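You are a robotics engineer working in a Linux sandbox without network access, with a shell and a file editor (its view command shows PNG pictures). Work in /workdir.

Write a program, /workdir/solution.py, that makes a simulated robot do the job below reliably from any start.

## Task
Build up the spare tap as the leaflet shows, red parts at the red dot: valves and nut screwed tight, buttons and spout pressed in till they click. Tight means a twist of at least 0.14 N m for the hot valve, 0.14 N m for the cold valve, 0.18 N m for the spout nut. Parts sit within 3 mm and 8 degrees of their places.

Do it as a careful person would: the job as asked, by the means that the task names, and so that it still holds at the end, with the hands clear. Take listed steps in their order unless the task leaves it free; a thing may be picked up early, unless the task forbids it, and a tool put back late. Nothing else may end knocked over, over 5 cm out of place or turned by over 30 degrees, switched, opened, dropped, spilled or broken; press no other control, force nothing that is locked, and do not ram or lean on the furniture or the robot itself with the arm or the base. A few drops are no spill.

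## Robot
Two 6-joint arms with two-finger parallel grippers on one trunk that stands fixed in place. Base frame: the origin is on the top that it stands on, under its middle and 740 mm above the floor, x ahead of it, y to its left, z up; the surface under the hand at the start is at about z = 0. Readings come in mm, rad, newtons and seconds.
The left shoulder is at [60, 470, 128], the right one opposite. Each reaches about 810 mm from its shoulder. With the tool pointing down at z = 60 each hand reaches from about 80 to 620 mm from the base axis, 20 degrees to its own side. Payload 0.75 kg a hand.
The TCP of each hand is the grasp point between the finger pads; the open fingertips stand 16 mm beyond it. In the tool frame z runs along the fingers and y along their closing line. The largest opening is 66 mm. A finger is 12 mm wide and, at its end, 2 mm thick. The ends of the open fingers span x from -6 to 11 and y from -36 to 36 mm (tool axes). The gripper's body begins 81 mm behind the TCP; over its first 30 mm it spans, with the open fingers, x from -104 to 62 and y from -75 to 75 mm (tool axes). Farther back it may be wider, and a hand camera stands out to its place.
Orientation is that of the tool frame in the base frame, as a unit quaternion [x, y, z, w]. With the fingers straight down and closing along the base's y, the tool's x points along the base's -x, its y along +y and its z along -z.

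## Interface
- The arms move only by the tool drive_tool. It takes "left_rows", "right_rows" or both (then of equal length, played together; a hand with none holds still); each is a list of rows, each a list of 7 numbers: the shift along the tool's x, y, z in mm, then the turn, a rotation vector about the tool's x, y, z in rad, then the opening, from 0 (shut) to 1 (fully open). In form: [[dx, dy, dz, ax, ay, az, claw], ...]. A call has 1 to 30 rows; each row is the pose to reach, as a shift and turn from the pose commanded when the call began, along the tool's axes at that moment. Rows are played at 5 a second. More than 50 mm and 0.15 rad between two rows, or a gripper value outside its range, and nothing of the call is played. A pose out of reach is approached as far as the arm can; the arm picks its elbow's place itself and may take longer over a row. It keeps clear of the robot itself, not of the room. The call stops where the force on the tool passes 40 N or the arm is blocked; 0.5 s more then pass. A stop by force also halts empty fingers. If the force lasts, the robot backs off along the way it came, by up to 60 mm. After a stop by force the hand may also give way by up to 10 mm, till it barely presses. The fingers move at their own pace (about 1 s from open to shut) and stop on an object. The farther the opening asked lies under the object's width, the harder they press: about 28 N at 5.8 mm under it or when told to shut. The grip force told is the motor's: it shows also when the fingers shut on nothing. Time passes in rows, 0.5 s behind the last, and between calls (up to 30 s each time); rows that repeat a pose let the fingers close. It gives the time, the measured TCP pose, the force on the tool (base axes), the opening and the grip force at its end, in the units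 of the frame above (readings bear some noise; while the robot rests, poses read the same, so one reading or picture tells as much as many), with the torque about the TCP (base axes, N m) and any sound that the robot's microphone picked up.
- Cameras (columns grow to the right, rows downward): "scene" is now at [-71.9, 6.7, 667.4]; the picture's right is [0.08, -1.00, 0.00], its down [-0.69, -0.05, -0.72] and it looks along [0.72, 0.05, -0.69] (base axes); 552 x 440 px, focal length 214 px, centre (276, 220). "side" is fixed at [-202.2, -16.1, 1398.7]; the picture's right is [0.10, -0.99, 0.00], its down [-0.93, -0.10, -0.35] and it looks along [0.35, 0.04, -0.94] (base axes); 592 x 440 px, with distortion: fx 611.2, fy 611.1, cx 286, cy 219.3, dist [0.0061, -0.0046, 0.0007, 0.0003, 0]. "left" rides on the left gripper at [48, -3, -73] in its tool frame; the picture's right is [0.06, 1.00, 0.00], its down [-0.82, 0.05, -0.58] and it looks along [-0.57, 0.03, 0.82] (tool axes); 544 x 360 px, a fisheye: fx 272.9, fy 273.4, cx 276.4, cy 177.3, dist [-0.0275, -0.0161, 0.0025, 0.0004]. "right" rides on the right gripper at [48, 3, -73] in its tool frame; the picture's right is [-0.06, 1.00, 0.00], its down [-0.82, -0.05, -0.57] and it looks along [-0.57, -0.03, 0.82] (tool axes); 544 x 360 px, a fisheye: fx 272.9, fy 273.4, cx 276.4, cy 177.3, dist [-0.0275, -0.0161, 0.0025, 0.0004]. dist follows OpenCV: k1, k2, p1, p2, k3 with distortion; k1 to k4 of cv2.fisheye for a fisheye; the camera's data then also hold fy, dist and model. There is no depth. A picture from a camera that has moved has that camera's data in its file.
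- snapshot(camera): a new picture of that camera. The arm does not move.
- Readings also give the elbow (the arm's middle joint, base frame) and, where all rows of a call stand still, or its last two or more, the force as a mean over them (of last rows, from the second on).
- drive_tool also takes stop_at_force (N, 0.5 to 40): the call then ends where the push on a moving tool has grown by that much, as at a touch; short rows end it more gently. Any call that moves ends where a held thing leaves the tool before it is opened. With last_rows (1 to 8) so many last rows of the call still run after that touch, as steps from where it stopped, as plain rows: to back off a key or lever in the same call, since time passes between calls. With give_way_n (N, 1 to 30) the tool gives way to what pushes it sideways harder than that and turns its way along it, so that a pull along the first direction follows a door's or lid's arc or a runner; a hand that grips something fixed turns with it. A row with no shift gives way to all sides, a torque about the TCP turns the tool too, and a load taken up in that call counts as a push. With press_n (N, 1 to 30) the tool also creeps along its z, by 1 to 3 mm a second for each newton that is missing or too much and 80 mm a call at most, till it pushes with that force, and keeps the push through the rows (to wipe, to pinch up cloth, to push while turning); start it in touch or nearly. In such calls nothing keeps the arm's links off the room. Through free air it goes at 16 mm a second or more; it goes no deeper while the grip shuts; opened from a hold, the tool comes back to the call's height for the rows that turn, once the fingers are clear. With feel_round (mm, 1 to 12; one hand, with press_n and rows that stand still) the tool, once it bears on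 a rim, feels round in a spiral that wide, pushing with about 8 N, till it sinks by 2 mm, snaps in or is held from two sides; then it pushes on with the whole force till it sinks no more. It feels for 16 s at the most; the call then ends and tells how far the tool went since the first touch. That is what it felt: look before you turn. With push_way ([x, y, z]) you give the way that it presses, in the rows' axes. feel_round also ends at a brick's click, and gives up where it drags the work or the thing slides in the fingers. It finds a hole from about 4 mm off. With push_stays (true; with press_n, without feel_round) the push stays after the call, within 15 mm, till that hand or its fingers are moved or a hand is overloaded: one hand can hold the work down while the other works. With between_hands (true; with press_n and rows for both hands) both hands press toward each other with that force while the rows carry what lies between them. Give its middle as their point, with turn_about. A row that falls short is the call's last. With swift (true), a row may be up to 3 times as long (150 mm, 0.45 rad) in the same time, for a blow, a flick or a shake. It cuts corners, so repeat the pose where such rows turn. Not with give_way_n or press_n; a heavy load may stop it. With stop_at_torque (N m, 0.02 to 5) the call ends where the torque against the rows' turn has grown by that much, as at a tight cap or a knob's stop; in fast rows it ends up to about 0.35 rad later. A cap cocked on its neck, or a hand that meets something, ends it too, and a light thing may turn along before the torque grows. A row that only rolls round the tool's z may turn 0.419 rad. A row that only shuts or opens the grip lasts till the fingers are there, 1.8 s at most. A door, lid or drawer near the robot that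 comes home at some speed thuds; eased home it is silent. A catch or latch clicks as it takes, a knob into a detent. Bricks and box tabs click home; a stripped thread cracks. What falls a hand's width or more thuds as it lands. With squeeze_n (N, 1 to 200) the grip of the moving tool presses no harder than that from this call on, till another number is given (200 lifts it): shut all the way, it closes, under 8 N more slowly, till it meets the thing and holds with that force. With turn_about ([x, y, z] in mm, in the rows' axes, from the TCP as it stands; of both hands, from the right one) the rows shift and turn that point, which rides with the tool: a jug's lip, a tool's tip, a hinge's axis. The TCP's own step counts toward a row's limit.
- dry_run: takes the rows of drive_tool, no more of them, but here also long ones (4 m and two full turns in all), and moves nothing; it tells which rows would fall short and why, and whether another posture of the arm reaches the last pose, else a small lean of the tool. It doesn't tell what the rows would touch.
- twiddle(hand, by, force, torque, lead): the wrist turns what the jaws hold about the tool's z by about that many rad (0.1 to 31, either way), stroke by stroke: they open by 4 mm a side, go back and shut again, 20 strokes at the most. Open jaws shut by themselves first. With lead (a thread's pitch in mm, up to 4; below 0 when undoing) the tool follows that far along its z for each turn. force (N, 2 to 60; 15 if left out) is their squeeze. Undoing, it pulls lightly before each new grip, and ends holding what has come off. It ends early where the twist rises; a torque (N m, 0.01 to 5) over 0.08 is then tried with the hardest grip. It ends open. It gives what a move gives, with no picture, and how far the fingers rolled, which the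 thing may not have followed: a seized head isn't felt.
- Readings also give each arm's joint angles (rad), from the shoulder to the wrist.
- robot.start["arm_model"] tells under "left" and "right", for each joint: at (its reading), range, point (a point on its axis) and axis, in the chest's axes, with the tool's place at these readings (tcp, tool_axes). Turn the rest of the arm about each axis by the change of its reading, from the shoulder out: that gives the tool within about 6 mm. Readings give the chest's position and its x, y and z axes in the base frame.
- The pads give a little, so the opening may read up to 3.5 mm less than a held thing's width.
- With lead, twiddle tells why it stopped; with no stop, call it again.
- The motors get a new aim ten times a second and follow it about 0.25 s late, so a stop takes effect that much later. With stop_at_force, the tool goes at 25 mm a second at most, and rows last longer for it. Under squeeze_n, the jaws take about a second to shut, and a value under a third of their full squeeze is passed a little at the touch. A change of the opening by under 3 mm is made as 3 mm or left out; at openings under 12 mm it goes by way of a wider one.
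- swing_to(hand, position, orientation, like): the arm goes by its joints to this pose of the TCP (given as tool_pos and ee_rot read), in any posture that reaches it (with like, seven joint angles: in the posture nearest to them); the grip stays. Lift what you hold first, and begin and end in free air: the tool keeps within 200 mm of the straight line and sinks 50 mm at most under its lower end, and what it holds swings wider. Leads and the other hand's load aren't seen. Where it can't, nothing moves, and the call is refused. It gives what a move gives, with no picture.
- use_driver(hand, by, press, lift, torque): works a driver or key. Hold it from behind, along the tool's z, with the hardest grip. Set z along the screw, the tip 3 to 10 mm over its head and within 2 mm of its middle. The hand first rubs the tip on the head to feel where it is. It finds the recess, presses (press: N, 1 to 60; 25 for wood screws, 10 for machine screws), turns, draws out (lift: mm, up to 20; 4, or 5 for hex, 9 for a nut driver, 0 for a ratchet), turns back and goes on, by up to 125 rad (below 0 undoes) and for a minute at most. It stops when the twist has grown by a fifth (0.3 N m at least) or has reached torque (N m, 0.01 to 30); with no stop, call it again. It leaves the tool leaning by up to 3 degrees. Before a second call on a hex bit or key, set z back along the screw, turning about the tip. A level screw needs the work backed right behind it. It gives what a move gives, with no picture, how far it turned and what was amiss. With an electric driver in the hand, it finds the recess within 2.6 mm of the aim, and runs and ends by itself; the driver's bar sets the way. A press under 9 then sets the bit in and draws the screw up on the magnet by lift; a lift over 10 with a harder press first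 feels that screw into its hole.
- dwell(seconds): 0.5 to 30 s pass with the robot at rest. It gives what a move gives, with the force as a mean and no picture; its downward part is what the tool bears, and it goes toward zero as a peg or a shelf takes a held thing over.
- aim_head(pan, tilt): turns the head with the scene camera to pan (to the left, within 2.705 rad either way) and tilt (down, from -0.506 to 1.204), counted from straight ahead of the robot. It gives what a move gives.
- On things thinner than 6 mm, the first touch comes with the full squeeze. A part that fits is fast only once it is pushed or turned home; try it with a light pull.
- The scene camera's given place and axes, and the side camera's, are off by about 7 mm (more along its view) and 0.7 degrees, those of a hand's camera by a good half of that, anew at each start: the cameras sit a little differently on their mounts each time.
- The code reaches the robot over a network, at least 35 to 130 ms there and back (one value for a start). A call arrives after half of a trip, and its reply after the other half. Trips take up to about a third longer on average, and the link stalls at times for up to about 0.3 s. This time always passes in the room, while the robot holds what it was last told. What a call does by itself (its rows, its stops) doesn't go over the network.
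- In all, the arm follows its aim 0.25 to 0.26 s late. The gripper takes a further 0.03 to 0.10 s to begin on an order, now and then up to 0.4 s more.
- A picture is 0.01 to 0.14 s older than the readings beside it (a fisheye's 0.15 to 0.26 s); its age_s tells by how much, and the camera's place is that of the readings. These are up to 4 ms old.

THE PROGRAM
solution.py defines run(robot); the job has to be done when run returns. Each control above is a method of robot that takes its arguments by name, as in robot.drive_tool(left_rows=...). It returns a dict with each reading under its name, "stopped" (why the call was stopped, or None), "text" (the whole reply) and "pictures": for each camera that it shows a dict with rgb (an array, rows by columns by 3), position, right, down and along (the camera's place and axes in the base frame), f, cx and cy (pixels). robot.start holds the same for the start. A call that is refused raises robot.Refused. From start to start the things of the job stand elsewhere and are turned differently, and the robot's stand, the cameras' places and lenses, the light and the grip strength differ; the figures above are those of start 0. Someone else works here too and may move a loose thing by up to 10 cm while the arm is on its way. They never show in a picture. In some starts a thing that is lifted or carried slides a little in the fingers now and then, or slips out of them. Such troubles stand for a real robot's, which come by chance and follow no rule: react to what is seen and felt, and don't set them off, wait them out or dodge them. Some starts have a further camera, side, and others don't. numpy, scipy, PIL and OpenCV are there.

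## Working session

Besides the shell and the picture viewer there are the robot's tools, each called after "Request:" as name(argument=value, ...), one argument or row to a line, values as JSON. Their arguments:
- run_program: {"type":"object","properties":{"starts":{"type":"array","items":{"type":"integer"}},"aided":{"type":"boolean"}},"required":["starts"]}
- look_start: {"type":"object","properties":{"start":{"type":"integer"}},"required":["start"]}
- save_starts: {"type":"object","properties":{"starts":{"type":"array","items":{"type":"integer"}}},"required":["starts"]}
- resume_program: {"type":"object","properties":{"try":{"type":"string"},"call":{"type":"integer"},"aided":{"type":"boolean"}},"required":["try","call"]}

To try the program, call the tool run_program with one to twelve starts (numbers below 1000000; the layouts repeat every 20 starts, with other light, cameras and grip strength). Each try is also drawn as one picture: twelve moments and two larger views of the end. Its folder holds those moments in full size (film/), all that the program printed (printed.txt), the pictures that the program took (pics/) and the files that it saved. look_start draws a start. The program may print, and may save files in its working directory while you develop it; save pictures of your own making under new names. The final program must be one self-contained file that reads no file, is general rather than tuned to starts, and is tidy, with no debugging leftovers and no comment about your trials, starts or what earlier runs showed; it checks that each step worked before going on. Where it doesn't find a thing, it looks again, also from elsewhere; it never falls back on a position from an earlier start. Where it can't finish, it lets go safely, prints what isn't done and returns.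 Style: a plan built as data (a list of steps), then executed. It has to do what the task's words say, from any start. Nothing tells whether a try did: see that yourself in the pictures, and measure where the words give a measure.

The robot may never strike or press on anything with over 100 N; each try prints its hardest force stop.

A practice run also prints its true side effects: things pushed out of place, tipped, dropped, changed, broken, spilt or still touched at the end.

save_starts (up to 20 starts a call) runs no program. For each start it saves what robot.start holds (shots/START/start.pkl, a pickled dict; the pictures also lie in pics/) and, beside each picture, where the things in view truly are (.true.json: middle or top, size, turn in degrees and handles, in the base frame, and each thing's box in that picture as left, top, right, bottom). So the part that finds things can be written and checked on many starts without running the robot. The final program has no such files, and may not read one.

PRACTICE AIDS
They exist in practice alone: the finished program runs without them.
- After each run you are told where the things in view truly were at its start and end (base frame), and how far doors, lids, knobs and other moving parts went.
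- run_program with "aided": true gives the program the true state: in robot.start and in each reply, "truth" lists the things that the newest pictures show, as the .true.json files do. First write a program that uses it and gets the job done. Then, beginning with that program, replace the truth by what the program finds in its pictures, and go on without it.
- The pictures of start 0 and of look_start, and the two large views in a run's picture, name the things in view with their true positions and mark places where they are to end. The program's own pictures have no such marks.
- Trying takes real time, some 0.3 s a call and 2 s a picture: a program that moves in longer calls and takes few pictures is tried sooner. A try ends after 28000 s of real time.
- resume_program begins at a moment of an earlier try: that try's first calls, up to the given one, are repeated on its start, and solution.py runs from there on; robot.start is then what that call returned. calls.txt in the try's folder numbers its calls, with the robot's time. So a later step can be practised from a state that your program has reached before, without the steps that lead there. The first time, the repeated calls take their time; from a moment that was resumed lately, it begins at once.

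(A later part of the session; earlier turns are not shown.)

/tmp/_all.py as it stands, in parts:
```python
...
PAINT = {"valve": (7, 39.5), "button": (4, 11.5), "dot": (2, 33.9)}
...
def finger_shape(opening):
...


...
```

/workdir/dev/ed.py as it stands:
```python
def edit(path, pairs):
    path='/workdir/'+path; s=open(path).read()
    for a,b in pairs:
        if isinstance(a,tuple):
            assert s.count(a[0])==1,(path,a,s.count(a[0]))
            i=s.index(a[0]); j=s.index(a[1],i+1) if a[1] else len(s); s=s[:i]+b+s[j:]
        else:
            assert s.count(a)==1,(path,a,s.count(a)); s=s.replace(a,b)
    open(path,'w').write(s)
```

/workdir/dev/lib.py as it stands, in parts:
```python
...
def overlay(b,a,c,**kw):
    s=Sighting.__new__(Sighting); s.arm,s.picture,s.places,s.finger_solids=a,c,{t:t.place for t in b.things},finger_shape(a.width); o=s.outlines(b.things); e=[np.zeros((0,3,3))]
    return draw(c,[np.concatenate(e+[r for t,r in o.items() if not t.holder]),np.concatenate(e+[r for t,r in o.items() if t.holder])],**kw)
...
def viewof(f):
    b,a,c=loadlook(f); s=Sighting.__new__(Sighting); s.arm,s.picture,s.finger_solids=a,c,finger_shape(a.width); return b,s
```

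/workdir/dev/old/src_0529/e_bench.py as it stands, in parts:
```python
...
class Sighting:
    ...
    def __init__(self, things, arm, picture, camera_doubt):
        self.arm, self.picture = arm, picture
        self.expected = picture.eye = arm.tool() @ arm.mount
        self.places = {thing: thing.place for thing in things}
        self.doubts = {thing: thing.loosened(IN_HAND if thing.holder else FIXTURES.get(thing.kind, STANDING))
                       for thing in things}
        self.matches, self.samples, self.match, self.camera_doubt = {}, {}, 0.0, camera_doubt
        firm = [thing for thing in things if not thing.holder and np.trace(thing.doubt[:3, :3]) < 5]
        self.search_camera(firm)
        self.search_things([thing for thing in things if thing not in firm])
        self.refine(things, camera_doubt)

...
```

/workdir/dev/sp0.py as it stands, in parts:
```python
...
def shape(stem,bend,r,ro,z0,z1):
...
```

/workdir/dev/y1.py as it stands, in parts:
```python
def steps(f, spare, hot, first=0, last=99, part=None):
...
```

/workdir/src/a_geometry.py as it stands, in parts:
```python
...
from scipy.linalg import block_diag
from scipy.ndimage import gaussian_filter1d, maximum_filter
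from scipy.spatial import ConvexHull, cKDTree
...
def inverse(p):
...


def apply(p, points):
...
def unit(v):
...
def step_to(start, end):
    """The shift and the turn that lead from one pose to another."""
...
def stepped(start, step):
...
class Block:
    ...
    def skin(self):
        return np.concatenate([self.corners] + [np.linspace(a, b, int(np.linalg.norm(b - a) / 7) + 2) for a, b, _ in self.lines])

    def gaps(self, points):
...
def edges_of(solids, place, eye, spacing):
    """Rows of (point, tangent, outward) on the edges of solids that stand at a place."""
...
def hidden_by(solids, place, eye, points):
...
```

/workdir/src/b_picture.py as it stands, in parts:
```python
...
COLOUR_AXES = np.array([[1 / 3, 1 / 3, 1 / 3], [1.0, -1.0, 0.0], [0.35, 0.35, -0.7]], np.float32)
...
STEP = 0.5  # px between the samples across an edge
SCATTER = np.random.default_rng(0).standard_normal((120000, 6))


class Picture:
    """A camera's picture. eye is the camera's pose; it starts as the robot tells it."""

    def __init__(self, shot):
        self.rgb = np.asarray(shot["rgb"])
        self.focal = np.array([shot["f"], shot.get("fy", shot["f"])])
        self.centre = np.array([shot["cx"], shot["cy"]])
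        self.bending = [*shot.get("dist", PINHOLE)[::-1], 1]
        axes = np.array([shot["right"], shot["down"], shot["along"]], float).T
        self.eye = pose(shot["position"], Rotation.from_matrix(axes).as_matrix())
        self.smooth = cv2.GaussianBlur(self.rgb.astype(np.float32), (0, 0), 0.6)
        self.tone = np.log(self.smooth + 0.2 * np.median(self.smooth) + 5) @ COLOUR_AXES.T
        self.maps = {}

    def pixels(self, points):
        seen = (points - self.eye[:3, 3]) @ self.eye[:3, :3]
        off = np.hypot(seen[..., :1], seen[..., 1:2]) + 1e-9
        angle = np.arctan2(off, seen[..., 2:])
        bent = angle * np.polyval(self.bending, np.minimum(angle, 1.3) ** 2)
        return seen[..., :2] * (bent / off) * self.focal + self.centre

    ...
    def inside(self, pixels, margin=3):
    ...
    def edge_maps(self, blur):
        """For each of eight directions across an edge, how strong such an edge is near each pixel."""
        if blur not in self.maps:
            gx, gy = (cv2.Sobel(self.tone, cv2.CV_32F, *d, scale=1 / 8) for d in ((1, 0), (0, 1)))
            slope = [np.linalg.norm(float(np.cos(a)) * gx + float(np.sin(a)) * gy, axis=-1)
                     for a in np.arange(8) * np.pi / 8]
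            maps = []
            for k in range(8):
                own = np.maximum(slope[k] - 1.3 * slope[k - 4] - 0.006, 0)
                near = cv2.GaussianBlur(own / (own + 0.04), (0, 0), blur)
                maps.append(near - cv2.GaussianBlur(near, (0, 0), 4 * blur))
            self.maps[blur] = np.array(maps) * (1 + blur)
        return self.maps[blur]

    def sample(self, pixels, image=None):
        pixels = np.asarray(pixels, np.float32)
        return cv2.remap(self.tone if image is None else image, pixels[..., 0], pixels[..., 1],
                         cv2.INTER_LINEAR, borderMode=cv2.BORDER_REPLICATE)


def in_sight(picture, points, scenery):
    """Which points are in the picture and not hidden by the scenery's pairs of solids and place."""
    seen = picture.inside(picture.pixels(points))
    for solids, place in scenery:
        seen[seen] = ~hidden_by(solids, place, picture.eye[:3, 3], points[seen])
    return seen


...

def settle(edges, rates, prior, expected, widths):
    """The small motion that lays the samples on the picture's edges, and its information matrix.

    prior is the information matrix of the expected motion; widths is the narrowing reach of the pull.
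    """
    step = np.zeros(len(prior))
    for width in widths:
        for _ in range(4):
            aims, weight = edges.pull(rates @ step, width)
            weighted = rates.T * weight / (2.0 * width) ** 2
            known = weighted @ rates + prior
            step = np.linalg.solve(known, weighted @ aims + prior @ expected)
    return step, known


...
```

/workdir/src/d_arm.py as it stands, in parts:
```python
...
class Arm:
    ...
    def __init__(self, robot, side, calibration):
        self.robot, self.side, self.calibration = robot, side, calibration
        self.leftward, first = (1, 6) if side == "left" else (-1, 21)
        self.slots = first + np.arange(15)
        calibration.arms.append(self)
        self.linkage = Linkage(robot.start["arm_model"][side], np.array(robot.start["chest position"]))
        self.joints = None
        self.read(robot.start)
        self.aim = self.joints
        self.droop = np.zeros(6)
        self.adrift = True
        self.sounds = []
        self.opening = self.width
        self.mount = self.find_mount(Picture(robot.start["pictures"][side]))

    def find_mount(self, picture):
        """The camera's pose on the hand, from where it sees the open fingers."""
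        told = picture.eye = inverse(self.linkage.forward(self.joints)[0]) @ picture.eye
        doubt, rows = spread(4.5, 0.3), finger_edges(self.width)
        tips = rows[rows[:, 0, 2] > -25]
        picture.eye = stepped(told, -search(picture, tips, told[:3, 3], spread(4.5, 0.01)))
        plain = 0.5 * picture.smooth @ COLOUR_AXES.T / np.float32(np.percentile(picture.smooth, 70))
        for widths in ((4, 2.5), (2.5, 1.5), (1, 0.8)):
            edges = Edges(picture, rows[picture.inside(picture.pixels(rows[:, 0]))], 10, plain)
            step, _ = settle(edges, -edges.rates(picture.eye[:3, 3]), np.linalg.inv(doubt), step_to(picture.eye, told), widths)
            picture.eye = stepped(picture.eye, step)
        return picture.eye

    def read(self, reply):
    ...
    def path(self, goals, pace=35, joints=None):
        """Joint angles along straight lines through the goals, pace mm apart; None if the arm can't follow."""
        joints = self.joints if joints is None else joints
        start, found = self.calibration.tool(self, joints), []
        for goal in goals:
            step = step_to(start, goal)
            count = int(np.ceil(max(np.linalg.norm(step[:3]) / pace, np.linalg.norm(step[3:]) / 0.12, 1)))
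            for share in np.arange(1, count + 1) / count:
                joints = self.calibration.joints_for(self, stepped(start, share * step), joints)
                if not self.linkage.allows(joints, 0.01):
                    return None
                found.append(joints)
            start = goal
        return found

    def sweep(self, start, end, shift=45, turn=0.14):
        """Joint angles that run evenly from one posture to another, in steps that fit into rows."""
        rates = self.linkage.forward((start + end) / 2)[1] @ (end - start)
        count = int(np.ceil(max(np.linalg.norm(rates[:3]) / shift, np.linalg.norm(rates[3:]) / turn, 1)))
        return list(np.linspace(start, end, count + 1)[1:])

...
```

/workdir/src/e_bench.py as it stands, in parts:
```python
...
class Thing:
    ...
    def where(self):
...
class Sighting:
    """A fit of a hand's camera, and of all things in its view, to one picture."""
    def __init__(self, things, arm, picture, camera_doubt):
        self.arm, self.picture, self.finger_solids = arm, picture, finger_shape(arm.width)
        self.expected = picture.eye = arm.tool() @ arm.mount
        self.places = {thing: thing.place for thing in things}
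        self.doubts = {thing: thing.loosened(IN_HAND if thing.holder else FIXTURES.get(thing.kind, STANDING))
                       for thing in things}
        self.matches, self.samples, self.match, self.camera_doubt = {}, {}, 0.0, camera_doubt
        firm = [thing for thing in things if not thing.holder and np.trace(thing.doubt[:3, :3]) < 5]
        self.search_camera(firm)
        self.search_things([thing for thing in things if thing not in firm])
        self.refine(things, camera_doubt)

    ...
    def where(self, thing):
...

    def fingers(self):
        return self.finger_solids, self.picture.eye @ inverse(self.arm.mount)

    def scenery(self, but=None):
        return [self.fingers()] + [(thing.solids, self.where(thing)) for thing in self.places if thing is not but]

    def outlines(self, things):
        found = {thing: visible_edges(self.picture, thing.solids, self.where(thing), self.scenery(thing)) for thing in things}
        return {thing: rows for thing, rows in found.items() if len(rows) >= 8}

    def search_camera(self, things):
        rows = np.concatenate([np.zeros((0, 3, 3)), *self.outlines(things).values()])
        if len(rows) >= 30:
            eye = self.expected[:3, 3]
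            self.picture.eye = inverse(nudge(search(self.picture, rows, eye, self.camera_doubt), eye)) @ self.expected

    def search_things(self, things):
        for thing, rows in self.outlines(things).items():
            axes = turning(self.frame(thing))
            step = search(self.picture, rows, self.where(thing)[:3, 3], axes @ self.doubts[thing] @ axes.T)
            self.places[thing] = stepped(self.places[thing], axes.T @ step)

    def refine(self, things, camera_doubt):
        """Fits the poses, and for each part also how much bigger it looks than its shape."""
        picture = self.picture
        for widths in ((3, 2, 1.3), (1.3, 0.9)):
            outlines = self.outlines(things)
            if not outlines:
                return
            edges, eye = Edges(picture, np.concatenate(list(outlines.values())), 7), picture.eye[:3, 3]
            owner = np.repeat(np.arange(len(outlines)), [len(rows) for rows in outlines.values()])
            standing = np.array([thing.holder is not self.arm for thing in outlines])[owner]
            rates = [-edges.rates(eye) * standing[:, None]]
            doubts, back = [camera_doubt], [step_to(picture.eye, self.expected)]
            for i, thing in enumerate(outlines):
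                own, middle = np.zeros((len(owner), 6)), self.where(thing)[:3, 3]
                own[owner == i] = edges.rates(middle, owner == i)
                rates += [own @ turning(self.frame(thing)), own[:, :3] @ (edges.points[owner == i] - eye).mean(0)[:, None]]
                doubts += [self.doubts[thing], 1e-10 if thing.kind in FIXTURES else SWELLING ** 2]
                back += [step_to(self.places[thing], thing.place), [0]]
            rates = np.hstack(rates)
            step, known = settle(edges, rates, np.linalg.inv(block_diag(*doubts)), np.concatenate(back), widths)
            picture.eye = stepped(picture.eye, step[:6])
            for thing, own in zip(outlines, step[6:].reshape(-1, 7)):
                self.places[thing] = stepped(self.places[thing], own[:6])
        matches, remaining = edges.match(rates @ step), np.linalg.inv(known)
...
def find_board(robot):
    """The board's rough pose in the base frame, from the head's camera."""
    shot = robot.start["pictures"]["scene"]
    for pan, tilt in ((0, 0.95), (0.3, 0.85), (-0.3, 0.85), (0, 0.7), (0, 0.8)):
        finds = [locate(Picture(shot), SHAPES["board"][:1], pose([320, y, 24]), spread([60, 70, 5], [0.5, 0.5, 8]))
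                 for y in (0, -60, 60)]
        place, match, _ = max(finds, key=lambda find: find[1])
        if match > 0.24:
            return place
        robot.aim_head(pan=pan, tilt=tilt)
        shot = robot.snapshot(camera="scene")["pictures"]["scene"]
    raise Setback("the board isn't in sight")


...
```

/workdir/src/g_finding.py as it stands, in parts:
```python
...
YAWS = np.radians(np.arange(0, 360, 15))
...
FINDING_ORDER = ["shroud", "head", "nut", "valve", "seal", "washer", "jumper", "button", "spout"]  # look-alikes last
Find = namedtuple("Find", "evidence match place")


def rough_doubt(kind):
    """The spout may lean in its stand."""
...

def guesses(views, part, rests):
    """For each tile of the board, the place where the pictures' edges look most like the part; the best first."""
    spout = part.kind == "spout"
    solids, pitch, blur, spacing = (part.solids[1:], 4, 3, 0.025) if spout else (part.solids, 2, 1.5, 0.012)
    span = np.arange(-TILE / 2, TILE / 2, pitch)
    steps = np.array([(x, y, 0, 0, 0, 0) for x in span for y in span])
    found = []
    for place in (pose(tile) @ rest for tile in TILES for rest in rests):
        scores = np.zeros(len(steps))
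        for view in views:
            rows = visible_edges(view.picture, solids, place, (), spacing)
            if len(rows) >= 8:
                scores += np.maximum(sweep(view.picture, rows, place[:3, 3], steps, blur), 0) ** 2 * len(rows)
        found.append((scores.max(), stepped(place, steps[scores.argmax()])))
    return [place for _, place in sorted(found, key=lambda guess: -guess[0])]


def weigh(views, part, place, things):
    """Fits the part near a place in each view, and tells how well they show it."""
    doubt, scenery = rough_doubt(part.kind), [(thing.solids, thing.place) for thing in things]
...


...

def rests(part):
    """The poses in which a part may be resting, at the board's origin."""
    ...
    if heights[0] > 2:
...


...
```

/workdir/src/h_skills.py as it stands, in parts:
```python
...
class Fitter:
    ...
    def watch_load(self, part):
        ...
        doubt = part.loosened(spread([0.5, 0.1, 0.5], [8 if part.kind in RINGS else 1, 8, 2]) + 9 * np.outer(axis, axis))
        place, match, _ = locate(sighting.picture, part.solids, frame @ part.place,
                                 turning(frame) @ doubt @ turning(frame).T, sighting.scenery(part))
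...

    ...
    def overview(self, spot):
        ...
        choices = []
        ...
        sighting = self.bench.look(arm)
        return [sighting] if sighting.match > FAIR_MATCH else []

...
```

View /workdir/v/a.png

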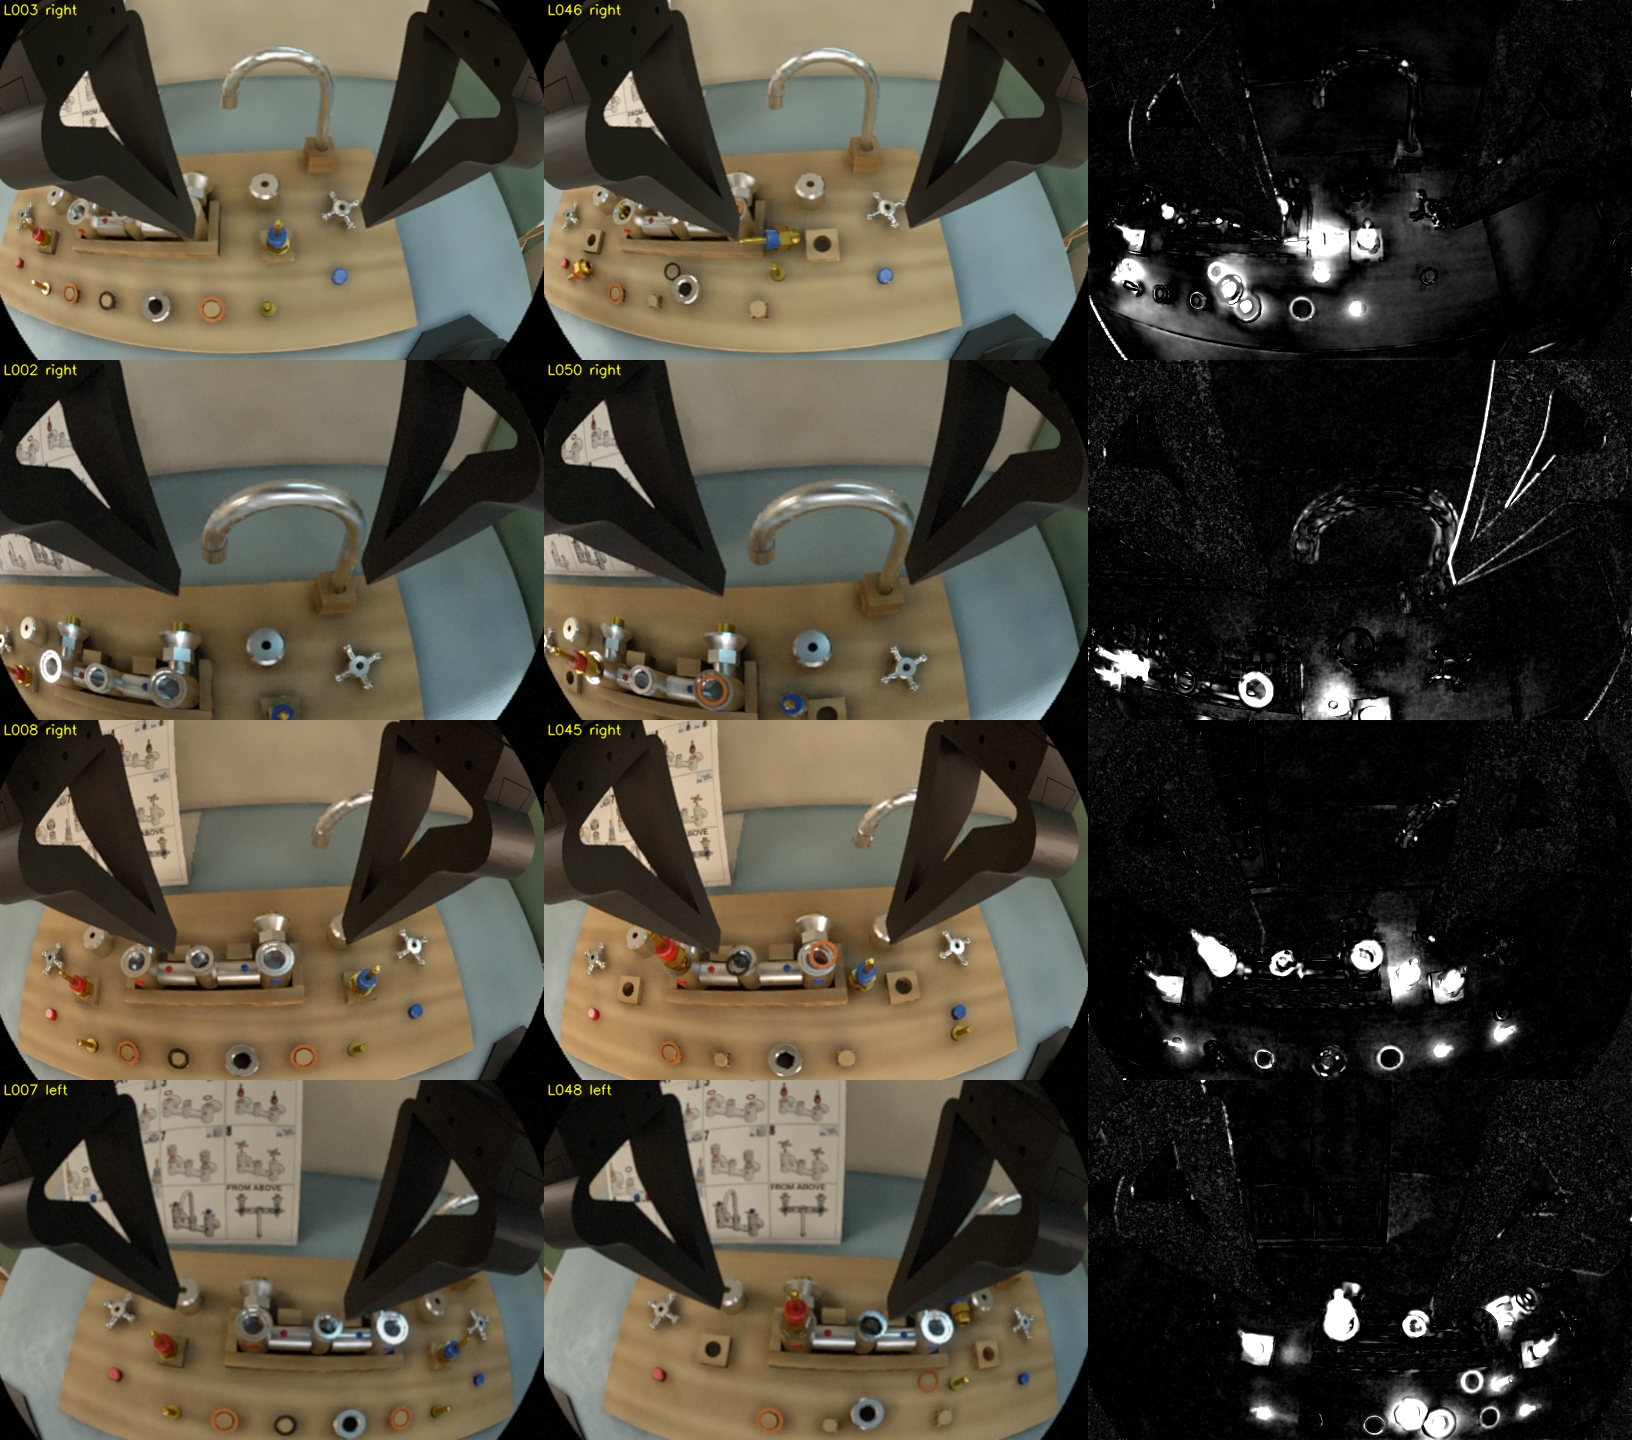

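```bash
cd /workdir && python3 - <<'E'
import sys; sys.path.insert(0,'dev')
from ed import edit
edit('src/a_geometry.py',[('gaussian_filter1d, maximum_filter','gaussian_filter1d'),
('''        return np.concatenate([self.corners] + [np.linspace(a, b, int(np.linalg.norm(b - a) / 7) + 2) for a, b, _ in self.lines])
''','''        return np.concatenate([np.linspace(a, b, int(np.linalg.norm(b - a) / 7) + 2) - inset * outward * [1, 1, 0]
                               for a, b, outward in self.lines for inset in ((0, 8) if outward[2] > 0.5 else (0,))])
''')])
edit('src/b_picture.py',[
('''    """A camera's picture. eye is the camera's pose; it starts as the robot tells it."""''',
'''    """A camera's picture. eye is the camera's pose, at first as the robot tells it; fingers is what rides along in
    front of it, as pairs of solids and their place in its frame; change is how new each pixel is, from 0 to 1."""'''),
('        self.maps = {}\n','        self.fingers, self.change, self.maps = [], np.ones(self.rgb.shape[:2], np.float32), {}\n'),
('near = cv2.GaussianBlur(own / (own + 0.04), (0, 0), blur)','near = cv2.GaussianBlur(own / (own + 0.04) * cv2.dilate(self.change, np.ones((5, 5))), (0, 0), blur)'),
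(('def in_sight','def settle'),'''    def nearest(self, pixels):
        """The rows and the columns that are nearest to these pixels."""
        u, v = np.moveaxis(np.clip(np.round(pixels).astype(int), 0, np.array(self.rgb.shape[1::-1]) - 1), -1, 0)
        return v, u

    def compare(self, earlier):
        """Marks as new what neither an earlier picture from about the same place shows, nor is plain background."""
        eye, rays = self.eye[:3, 3], self.rays(np.indices(self.rgb.shape[1::-1]).T)
        old = earlier.sample(earlier.pixels(eye + rays * (20 - eye[2]) / np.minimum(rays[..., 2:], -0.1)))
        old += np.median(self.tone - old, axis=(0, 1))
        new = np.linalg.norm(self.tone - np.clip(self.tone, cv2.erode(old, None), cv2.dilate(old, None)), axis=-1)
        odd = np.linalg.norm(self.tone - self.toned(cv2.medianBlur(self.rgb, 71)), axis=-1)
        self.change = np.clip(np.minimum(new, cv2.dilate(odd, np.ones((5, 5)))) / 0.2 - 0.3, 0, 1)
        self.maps = {}


def in_sight(picture, points, scenery):
    """Which points are in the picture and not hidden by the fingers or the scenery's pairs of solids and place."""
    seen = picture.inside(picture.pixels(points))
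    for solids, place in [*[(solids, picture.eye @ place) for solids, place in picture.fingers], *scenery]:
        seen[seen] = ~hidden_by(solids, place, picture.eye[:3, 3], points[seen])
    return seen


def visible_edges(picture, solids, place, scenery, spacing=0.012):
    rows = edges_of(solids, place, picture.eye[:3, 3], spacing)
    return rows[in_sight(picture, rows[:, 0] + 0.25 * rows[:, 2], [(solids, place), *scenery])]


def showings(pictures, solids, place, scenery=(), spacing=0.012):
    """Pairs of a picture that shows the solids, and the samples of their edges in it."""
    shown = [(picture, visible_edges(picture, solids, place, scenery, spacing)) for picture in pictures]
    return [(picture, rows) for picture, rows in shown if len(rows) >= 8]


def pixel_rates(picture, points, about):
    """How far each point goes in the picture for each of the six parts of a small motion about a place."""
    ways = [np.broadcast_to(axis, points.shape) for axis in (X, Y, Z)]
    ways += [np.cross(axis, points - about) for axis in (X, Y, Z)]
    return (picture.pixels(points + 1e-4 * np.array(ways)) - picture.pixels(points)).transpose(1, 2, 0) / 1e-4


class Edges:
    """Edge samples in pictures: how strong an edge there is at each offset across them."""

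    def __init__(self, shown, reach, image=None):
        self.offsets = np.arange(-reach, reach + STEP / 2, STEP)
        self.points = np.concatenate([rows[:, 0] for _, rows in shown])
        tones, ways = [], []
        for picture, rows in shown:
            at = picture.pixels(rows[:, 0])
            lengthwise = unit(picture.pixels(rows[:, 0] + 0.05 * rows[:, 1]) - at)
            across = lengthwise[:, ::-1] * [1, -1]
            spots = at[:, None] + np.r_[-reach - STEP, self.offsets, reach + STEP][:, None] * across[:, None]
            tones.append(sum(picture.sample(spots + k * lengthwise[:, None], image) for k in (-1.2, 0, 1.2)) / 3)
            ways.append((pixel_rates(picture, rows[:, 0], Z)[..., :3] * across[..., None]).sum(1))
        tone, self.ways = np.concatenate(tones), np.concatenate(ways)
        slope = np.linalg.norm(tone[:, 2:] - tone[:, :-2], axis=-1) / (2 * STEP)
        strength = slope / (slope + 0.06)
        peak = np.maximum(strength - gaussian_filter1d(strength, 2.5 / STEP, axis=1, mode="nearest"), 0)
        self.strength = peak / (peak + 0.12)

    def rates(self, about):
        """How far each sample goes across its edge for each of the six parts of a small motion about a place."""
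        return np.hstack([self.ways, np.cross(self.points - about, self.ways)])

    def match(self, shifts):
        """How much stronger an edge each sample meets after its shift than it would by chance."""
        weight = np.exp(-0.5 * ((self.offsets - shifts[:, None]) / 0.7) ** 2)
        return (self.strength * weight).sum(1) / (0.7 / STEP * np.sqrt(2 * np.pi)) - self.strength.mean(1)

    def pull(self, shifts, width):
        """Where the edges near these shifts lie, and how much each of them counts."""
        weight = self.strength ** 2 * np.exp(-0.5 * ((self.offsets - shifts[:, None]) / width) ** 2)
        mass = weight.sum(1)
        return (weight @ self.offsets + 1e-9 * shifts) / (mass + 1e-9), mass / (mass + 0.25)


'''),
('''borderMode=cv2.BORDER_REPLICATE)


    def nearest''','''borderMode=cv2.BORDER_REPLICATE)

    def nearest'''),
('self.tone = np.log(self.smooth + 0.2 * np.median(self.smooth) + 5) @ COLOUR_AXES.T','self.tone = self.toned(self.smooth)'),
('    def pixels(self','''    def toned(self, image):
        """Brightness and two hues, on a scale that a shadow only shifts."""
        return np.log(np.float32(image) + 0.2 * np.median(self.smooth) + 5) @ COLOUR_AXES.T

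    def pixels(self'''),
('np.asarray(shot["rgb"])','np.ascontiguousarray(shot["rgb"], np.uint8)'),
(('def sweep',None),'''def sweep(shown, about, steps, blur):
    """How well the edge samples lie on their pictures' edges after each of many motions."""
    scores, count = np.zeros(len(steps)), sum(len(rows) for _, rows in shown)
    turns = Rotation.from_rotvec(steps[:, 3:]).as_matrix().transpose(0, 2, 1)
    for picture, rows in shown:
        points, tangents, _ = rows[::1 + count // 200].transpose(1, 0, 2)
        way = picture.pixels(points + 0.05 * tangents) - picture.pixels(points)
        kind = np.round(np.arctan2(-way[:, 0], way[:, 1]) / np.pi * 8).astype(int) % 8
        for some in np.array_split(np.arange(len(steps)), 1 + len(steps) * len(points) // 100000):
            pixels = picture.pixels((points - about) @ turns[some] + about + steps[some, None, :3])
            met = picture.edge_maps(blur)[(kind, *picture.nearest(pixels))] * picture.inside(pixels)
            scores[some] += met.mean(1) * len(rows) / count
    return scores


def search(shown, about, doubt):
    """The motion, out of those with the covariance doubt, that lays the samples best on the edges."""
    root = np.linalg.cholesky(doubt)
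    rates = np.concatenate([pixel_rates(picture, rows[:, 0], about) for picture, rows in shown])
    blurred = np.sqrt(((rates @ root) ** 2).sum((1, 2)).mean())
    best, reach = np.zeros((1, 6)), 1.3
    while blurred * reach > 1.5:
        blur = 3 if blurred * reach > 12 else 2 if blurred * reach > 5 else 1
        count = int(np.clip(25 * (blurred * reach) ** 2, 800, len(SCATTER)))
        tried = np.resize(best, (count, 6)) + reach * SCATTER[:count]
        scores = sweep(shown, about, tried @ root.T, blur) * np.exp(-0.008 * (tried ** 2).sum(1))
        best, reach = tried[np.argsort(-scores)[:count // 150]], 0.35 * reach
    return root @ best[0]


def locate(pictures, solids, place, doubt, scenery=()):
    """The place near a given one where the pictures show the solids, and how well and with how many samples."""
    start, shown = place, showings(pictures, solids, place, scenery)
    if shown:
        place = stepped(place, search(shown, place[:3, 3], doubt))
        shown = showings(pictures, solids, place, scenery)
    if not shown:
        return Find(start, 0.0, 0)
    edges = Edges(shown, 7)
    rates = edges.rates(place[:3, 3])
    step, _ = settle(edges, rates, np.linalg.inv(doubt), step_to(place, start), (2, 1.3, 0.9))
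    return Find(stepped(place, step), edges.match(rates @ step).mean(), len(rates))
'''),
('SCATTER = np.random.default_rng(0).standard_normal((120000, 6))\n','SCATTER = np.random.default_rng(0).standard_normal((120000, 6))\nFind = namedtuple("Find", "place match samples")\n'),
])
edit('src/d_arm.py',[('search(picture, tips,','search([(picture, tips)],'),('Edges(picture, rows[picture.inside(picture.pixels(rows[:, 0]))], 10','Edges([(picture, rows[picture.inside(picture.pixels(rows[:, 0]))])], 10')])
edit('src/e_bench.py',[
('''        self.arm, self.picture, self.finger_solids = arm, picture, finger_shape(arm.width)
''','''        self.arm, self.picture = arm, picture
        picture.fingers = [(finger_shape(arm.width), inverse(arm.mount))]
'''),
(('    def fingers','    def outlines'),'''    def scenery(self, but=None):
        return [(thing.solids, self.where(thing)) for thing in self.places if thing is not but]

'''),
('search(self.picture, rows, eye,','search([(self.picture, rows)], eye,'),
('search(self.picture, rows, self.where','search([(self.picture, rows)], self.where'),
('Edges(picture, np.concatenate(list(outlines.values())), 7)','Edges([(picture, np.concatenate(list(outlines.values())))], 7)'),
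('''                own, middle = np.zeros((len(owner), 6)), self.where(thing)[:3, 3]
                own[owner == i] = edges.rates(middle, owner == i)
''','''                own = edges.rates(self.where(thing)[:3, 3]) * (owner == i)[:, None]
'''),
('locate(Picture(shot),','locate([Picture(shot)],'),
('key=lambda find: find[1]','key=lambda find: find.match'),
])
edit('src/g_finding.py',[
('Find = namedtuple("Find", "evidence match place")\n',''),
('def guesses(views,','def guesses(pictures,'),
(('        for view in views:\n            rows','        found.append'),'''        for picture, rows in showings(pictures, solids, place, (), spacing):
            scores += np.maximum(sweep([(picture, rows)], place[:3, 3], steps, blur), 0) ** 2 * len(rows)
'''),
(('def weigh','def rests'),'''def evidence(find):
    return max(find.match, 0) ** 2 * find.samples


def scenery_of(things):
    return [(thing.solids, thing.place) for thing in things]


def weigh(pictures, part, place, things):
    """Fits the part near a place in each picture by itself, and tells how well they show it."""
    finds = [locate([picture], part.solids, place, rough_doubt(part.kind), scenery_of(things)) for picture in pictures]
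    places, matches, samples = zip(*finds)
    step = np.average([step_to(place, fitted) for fitted in places], 0, [evidence(find) + 1e-9 for find in finds])
    return Find(stepped(place, step), np.dot(matches, samples) / (sum(samples) + 8), sum(samples))


def redness(pictures, kind, place, things):
    """How much redder than blue the paint at a place is."""
    radius, height = PAINT[kind]
    ring = apply(place, np.c_[radius * np.cos(YAWS), radius * np.sin(YAWS), np.full(len(YAWS), height)])
    tones = [picture.sample(picture.pixels(ring)[None])[0][in_sight(picture, ring + Z, scenery_of(things))]
             for picture in pictures]
    return np.median(np.concatenate([np.zeros((1, 3)), *tones]) @ [0, 0.5, 1 / 0.7])


'''),
])
s=open('src/g_finding.py').read().replace('views','pictures'); open('src/g_finding.py','w').write(s)
edit('src/h_skills.py',[('locate(sighting.picture,','locate([sighting.picture],'),('return [sighting] if','return [sighting.picture] if')])
edit('dev/lib.py',[("s.arm,s.picture,s.places,s.finger_solids=a,c,{t:t.place for t in b.things},finger_shape(a.width)","s.arm,s.picture,s.places=a,c,{t:t.place for t in b.things}"),
("c.rec=r\n","c.rec=r; c.fingers=[(finger_shape(a.width),inverse(a.mount))]\n"),
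("s=Sighting.__new__(Sighting); s.arm,s.picture,s.finger_solids=a,c,finger_shape(a.width); return b,s","return b,c")])
E
cat dev/f1.py
```

```text
from lib import *
for s in sys.argv[1:]:
    views=[]
    for i in (2,3,4,5):
        b,v=viewof(f'/workdir/runs/049_start{s}/L{i:03d}.pkl'); views.append(v)
    truth=pickle.load(open(f'/workdir/runs/049_start{s}/truth.pkl','rb')); o=v.picture.rec['origin']; out=[]; t0=time.time()
    for kind,cols in [('shroud',[None]*2),('head',[None]*2),('nut',[None]),('valve',['red','blue']),('seal',[None]),('washer',[None]*2),('jumper',[None]*2),('button',['red','blue']),('spout',[None])]:
        parts=[Thing(kind,colour=c) for c in cols]; pick_out(views,parts,b.things)
        for p in parts:
            if p not in b.things: out.append(f'{kind} MISSING'); continue
            t=true_of(b,p,truth,o); d=t[0]-Z*HALF.get(kind,0)-p.place[:3,3]
            out.append(f'{kind[:3]}{np.hypot(*d[:2]):.1f},{d[2]:.0f}'+(f' {p.colour}{redness(views,kind,p.place,b.things[:2]):.1f}' if p.colour else '') if kind!='spout' else f'spout{p.place[:3,3]}{np.degrees(rotvec(p.place))}')
    print(s,f'{time.time()-t0:.0f}s',*out,'dots',[redness(views,'dot',b.body.place@pose([0,y,0]),b.things).round(1) for y in (43,-43)])
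```

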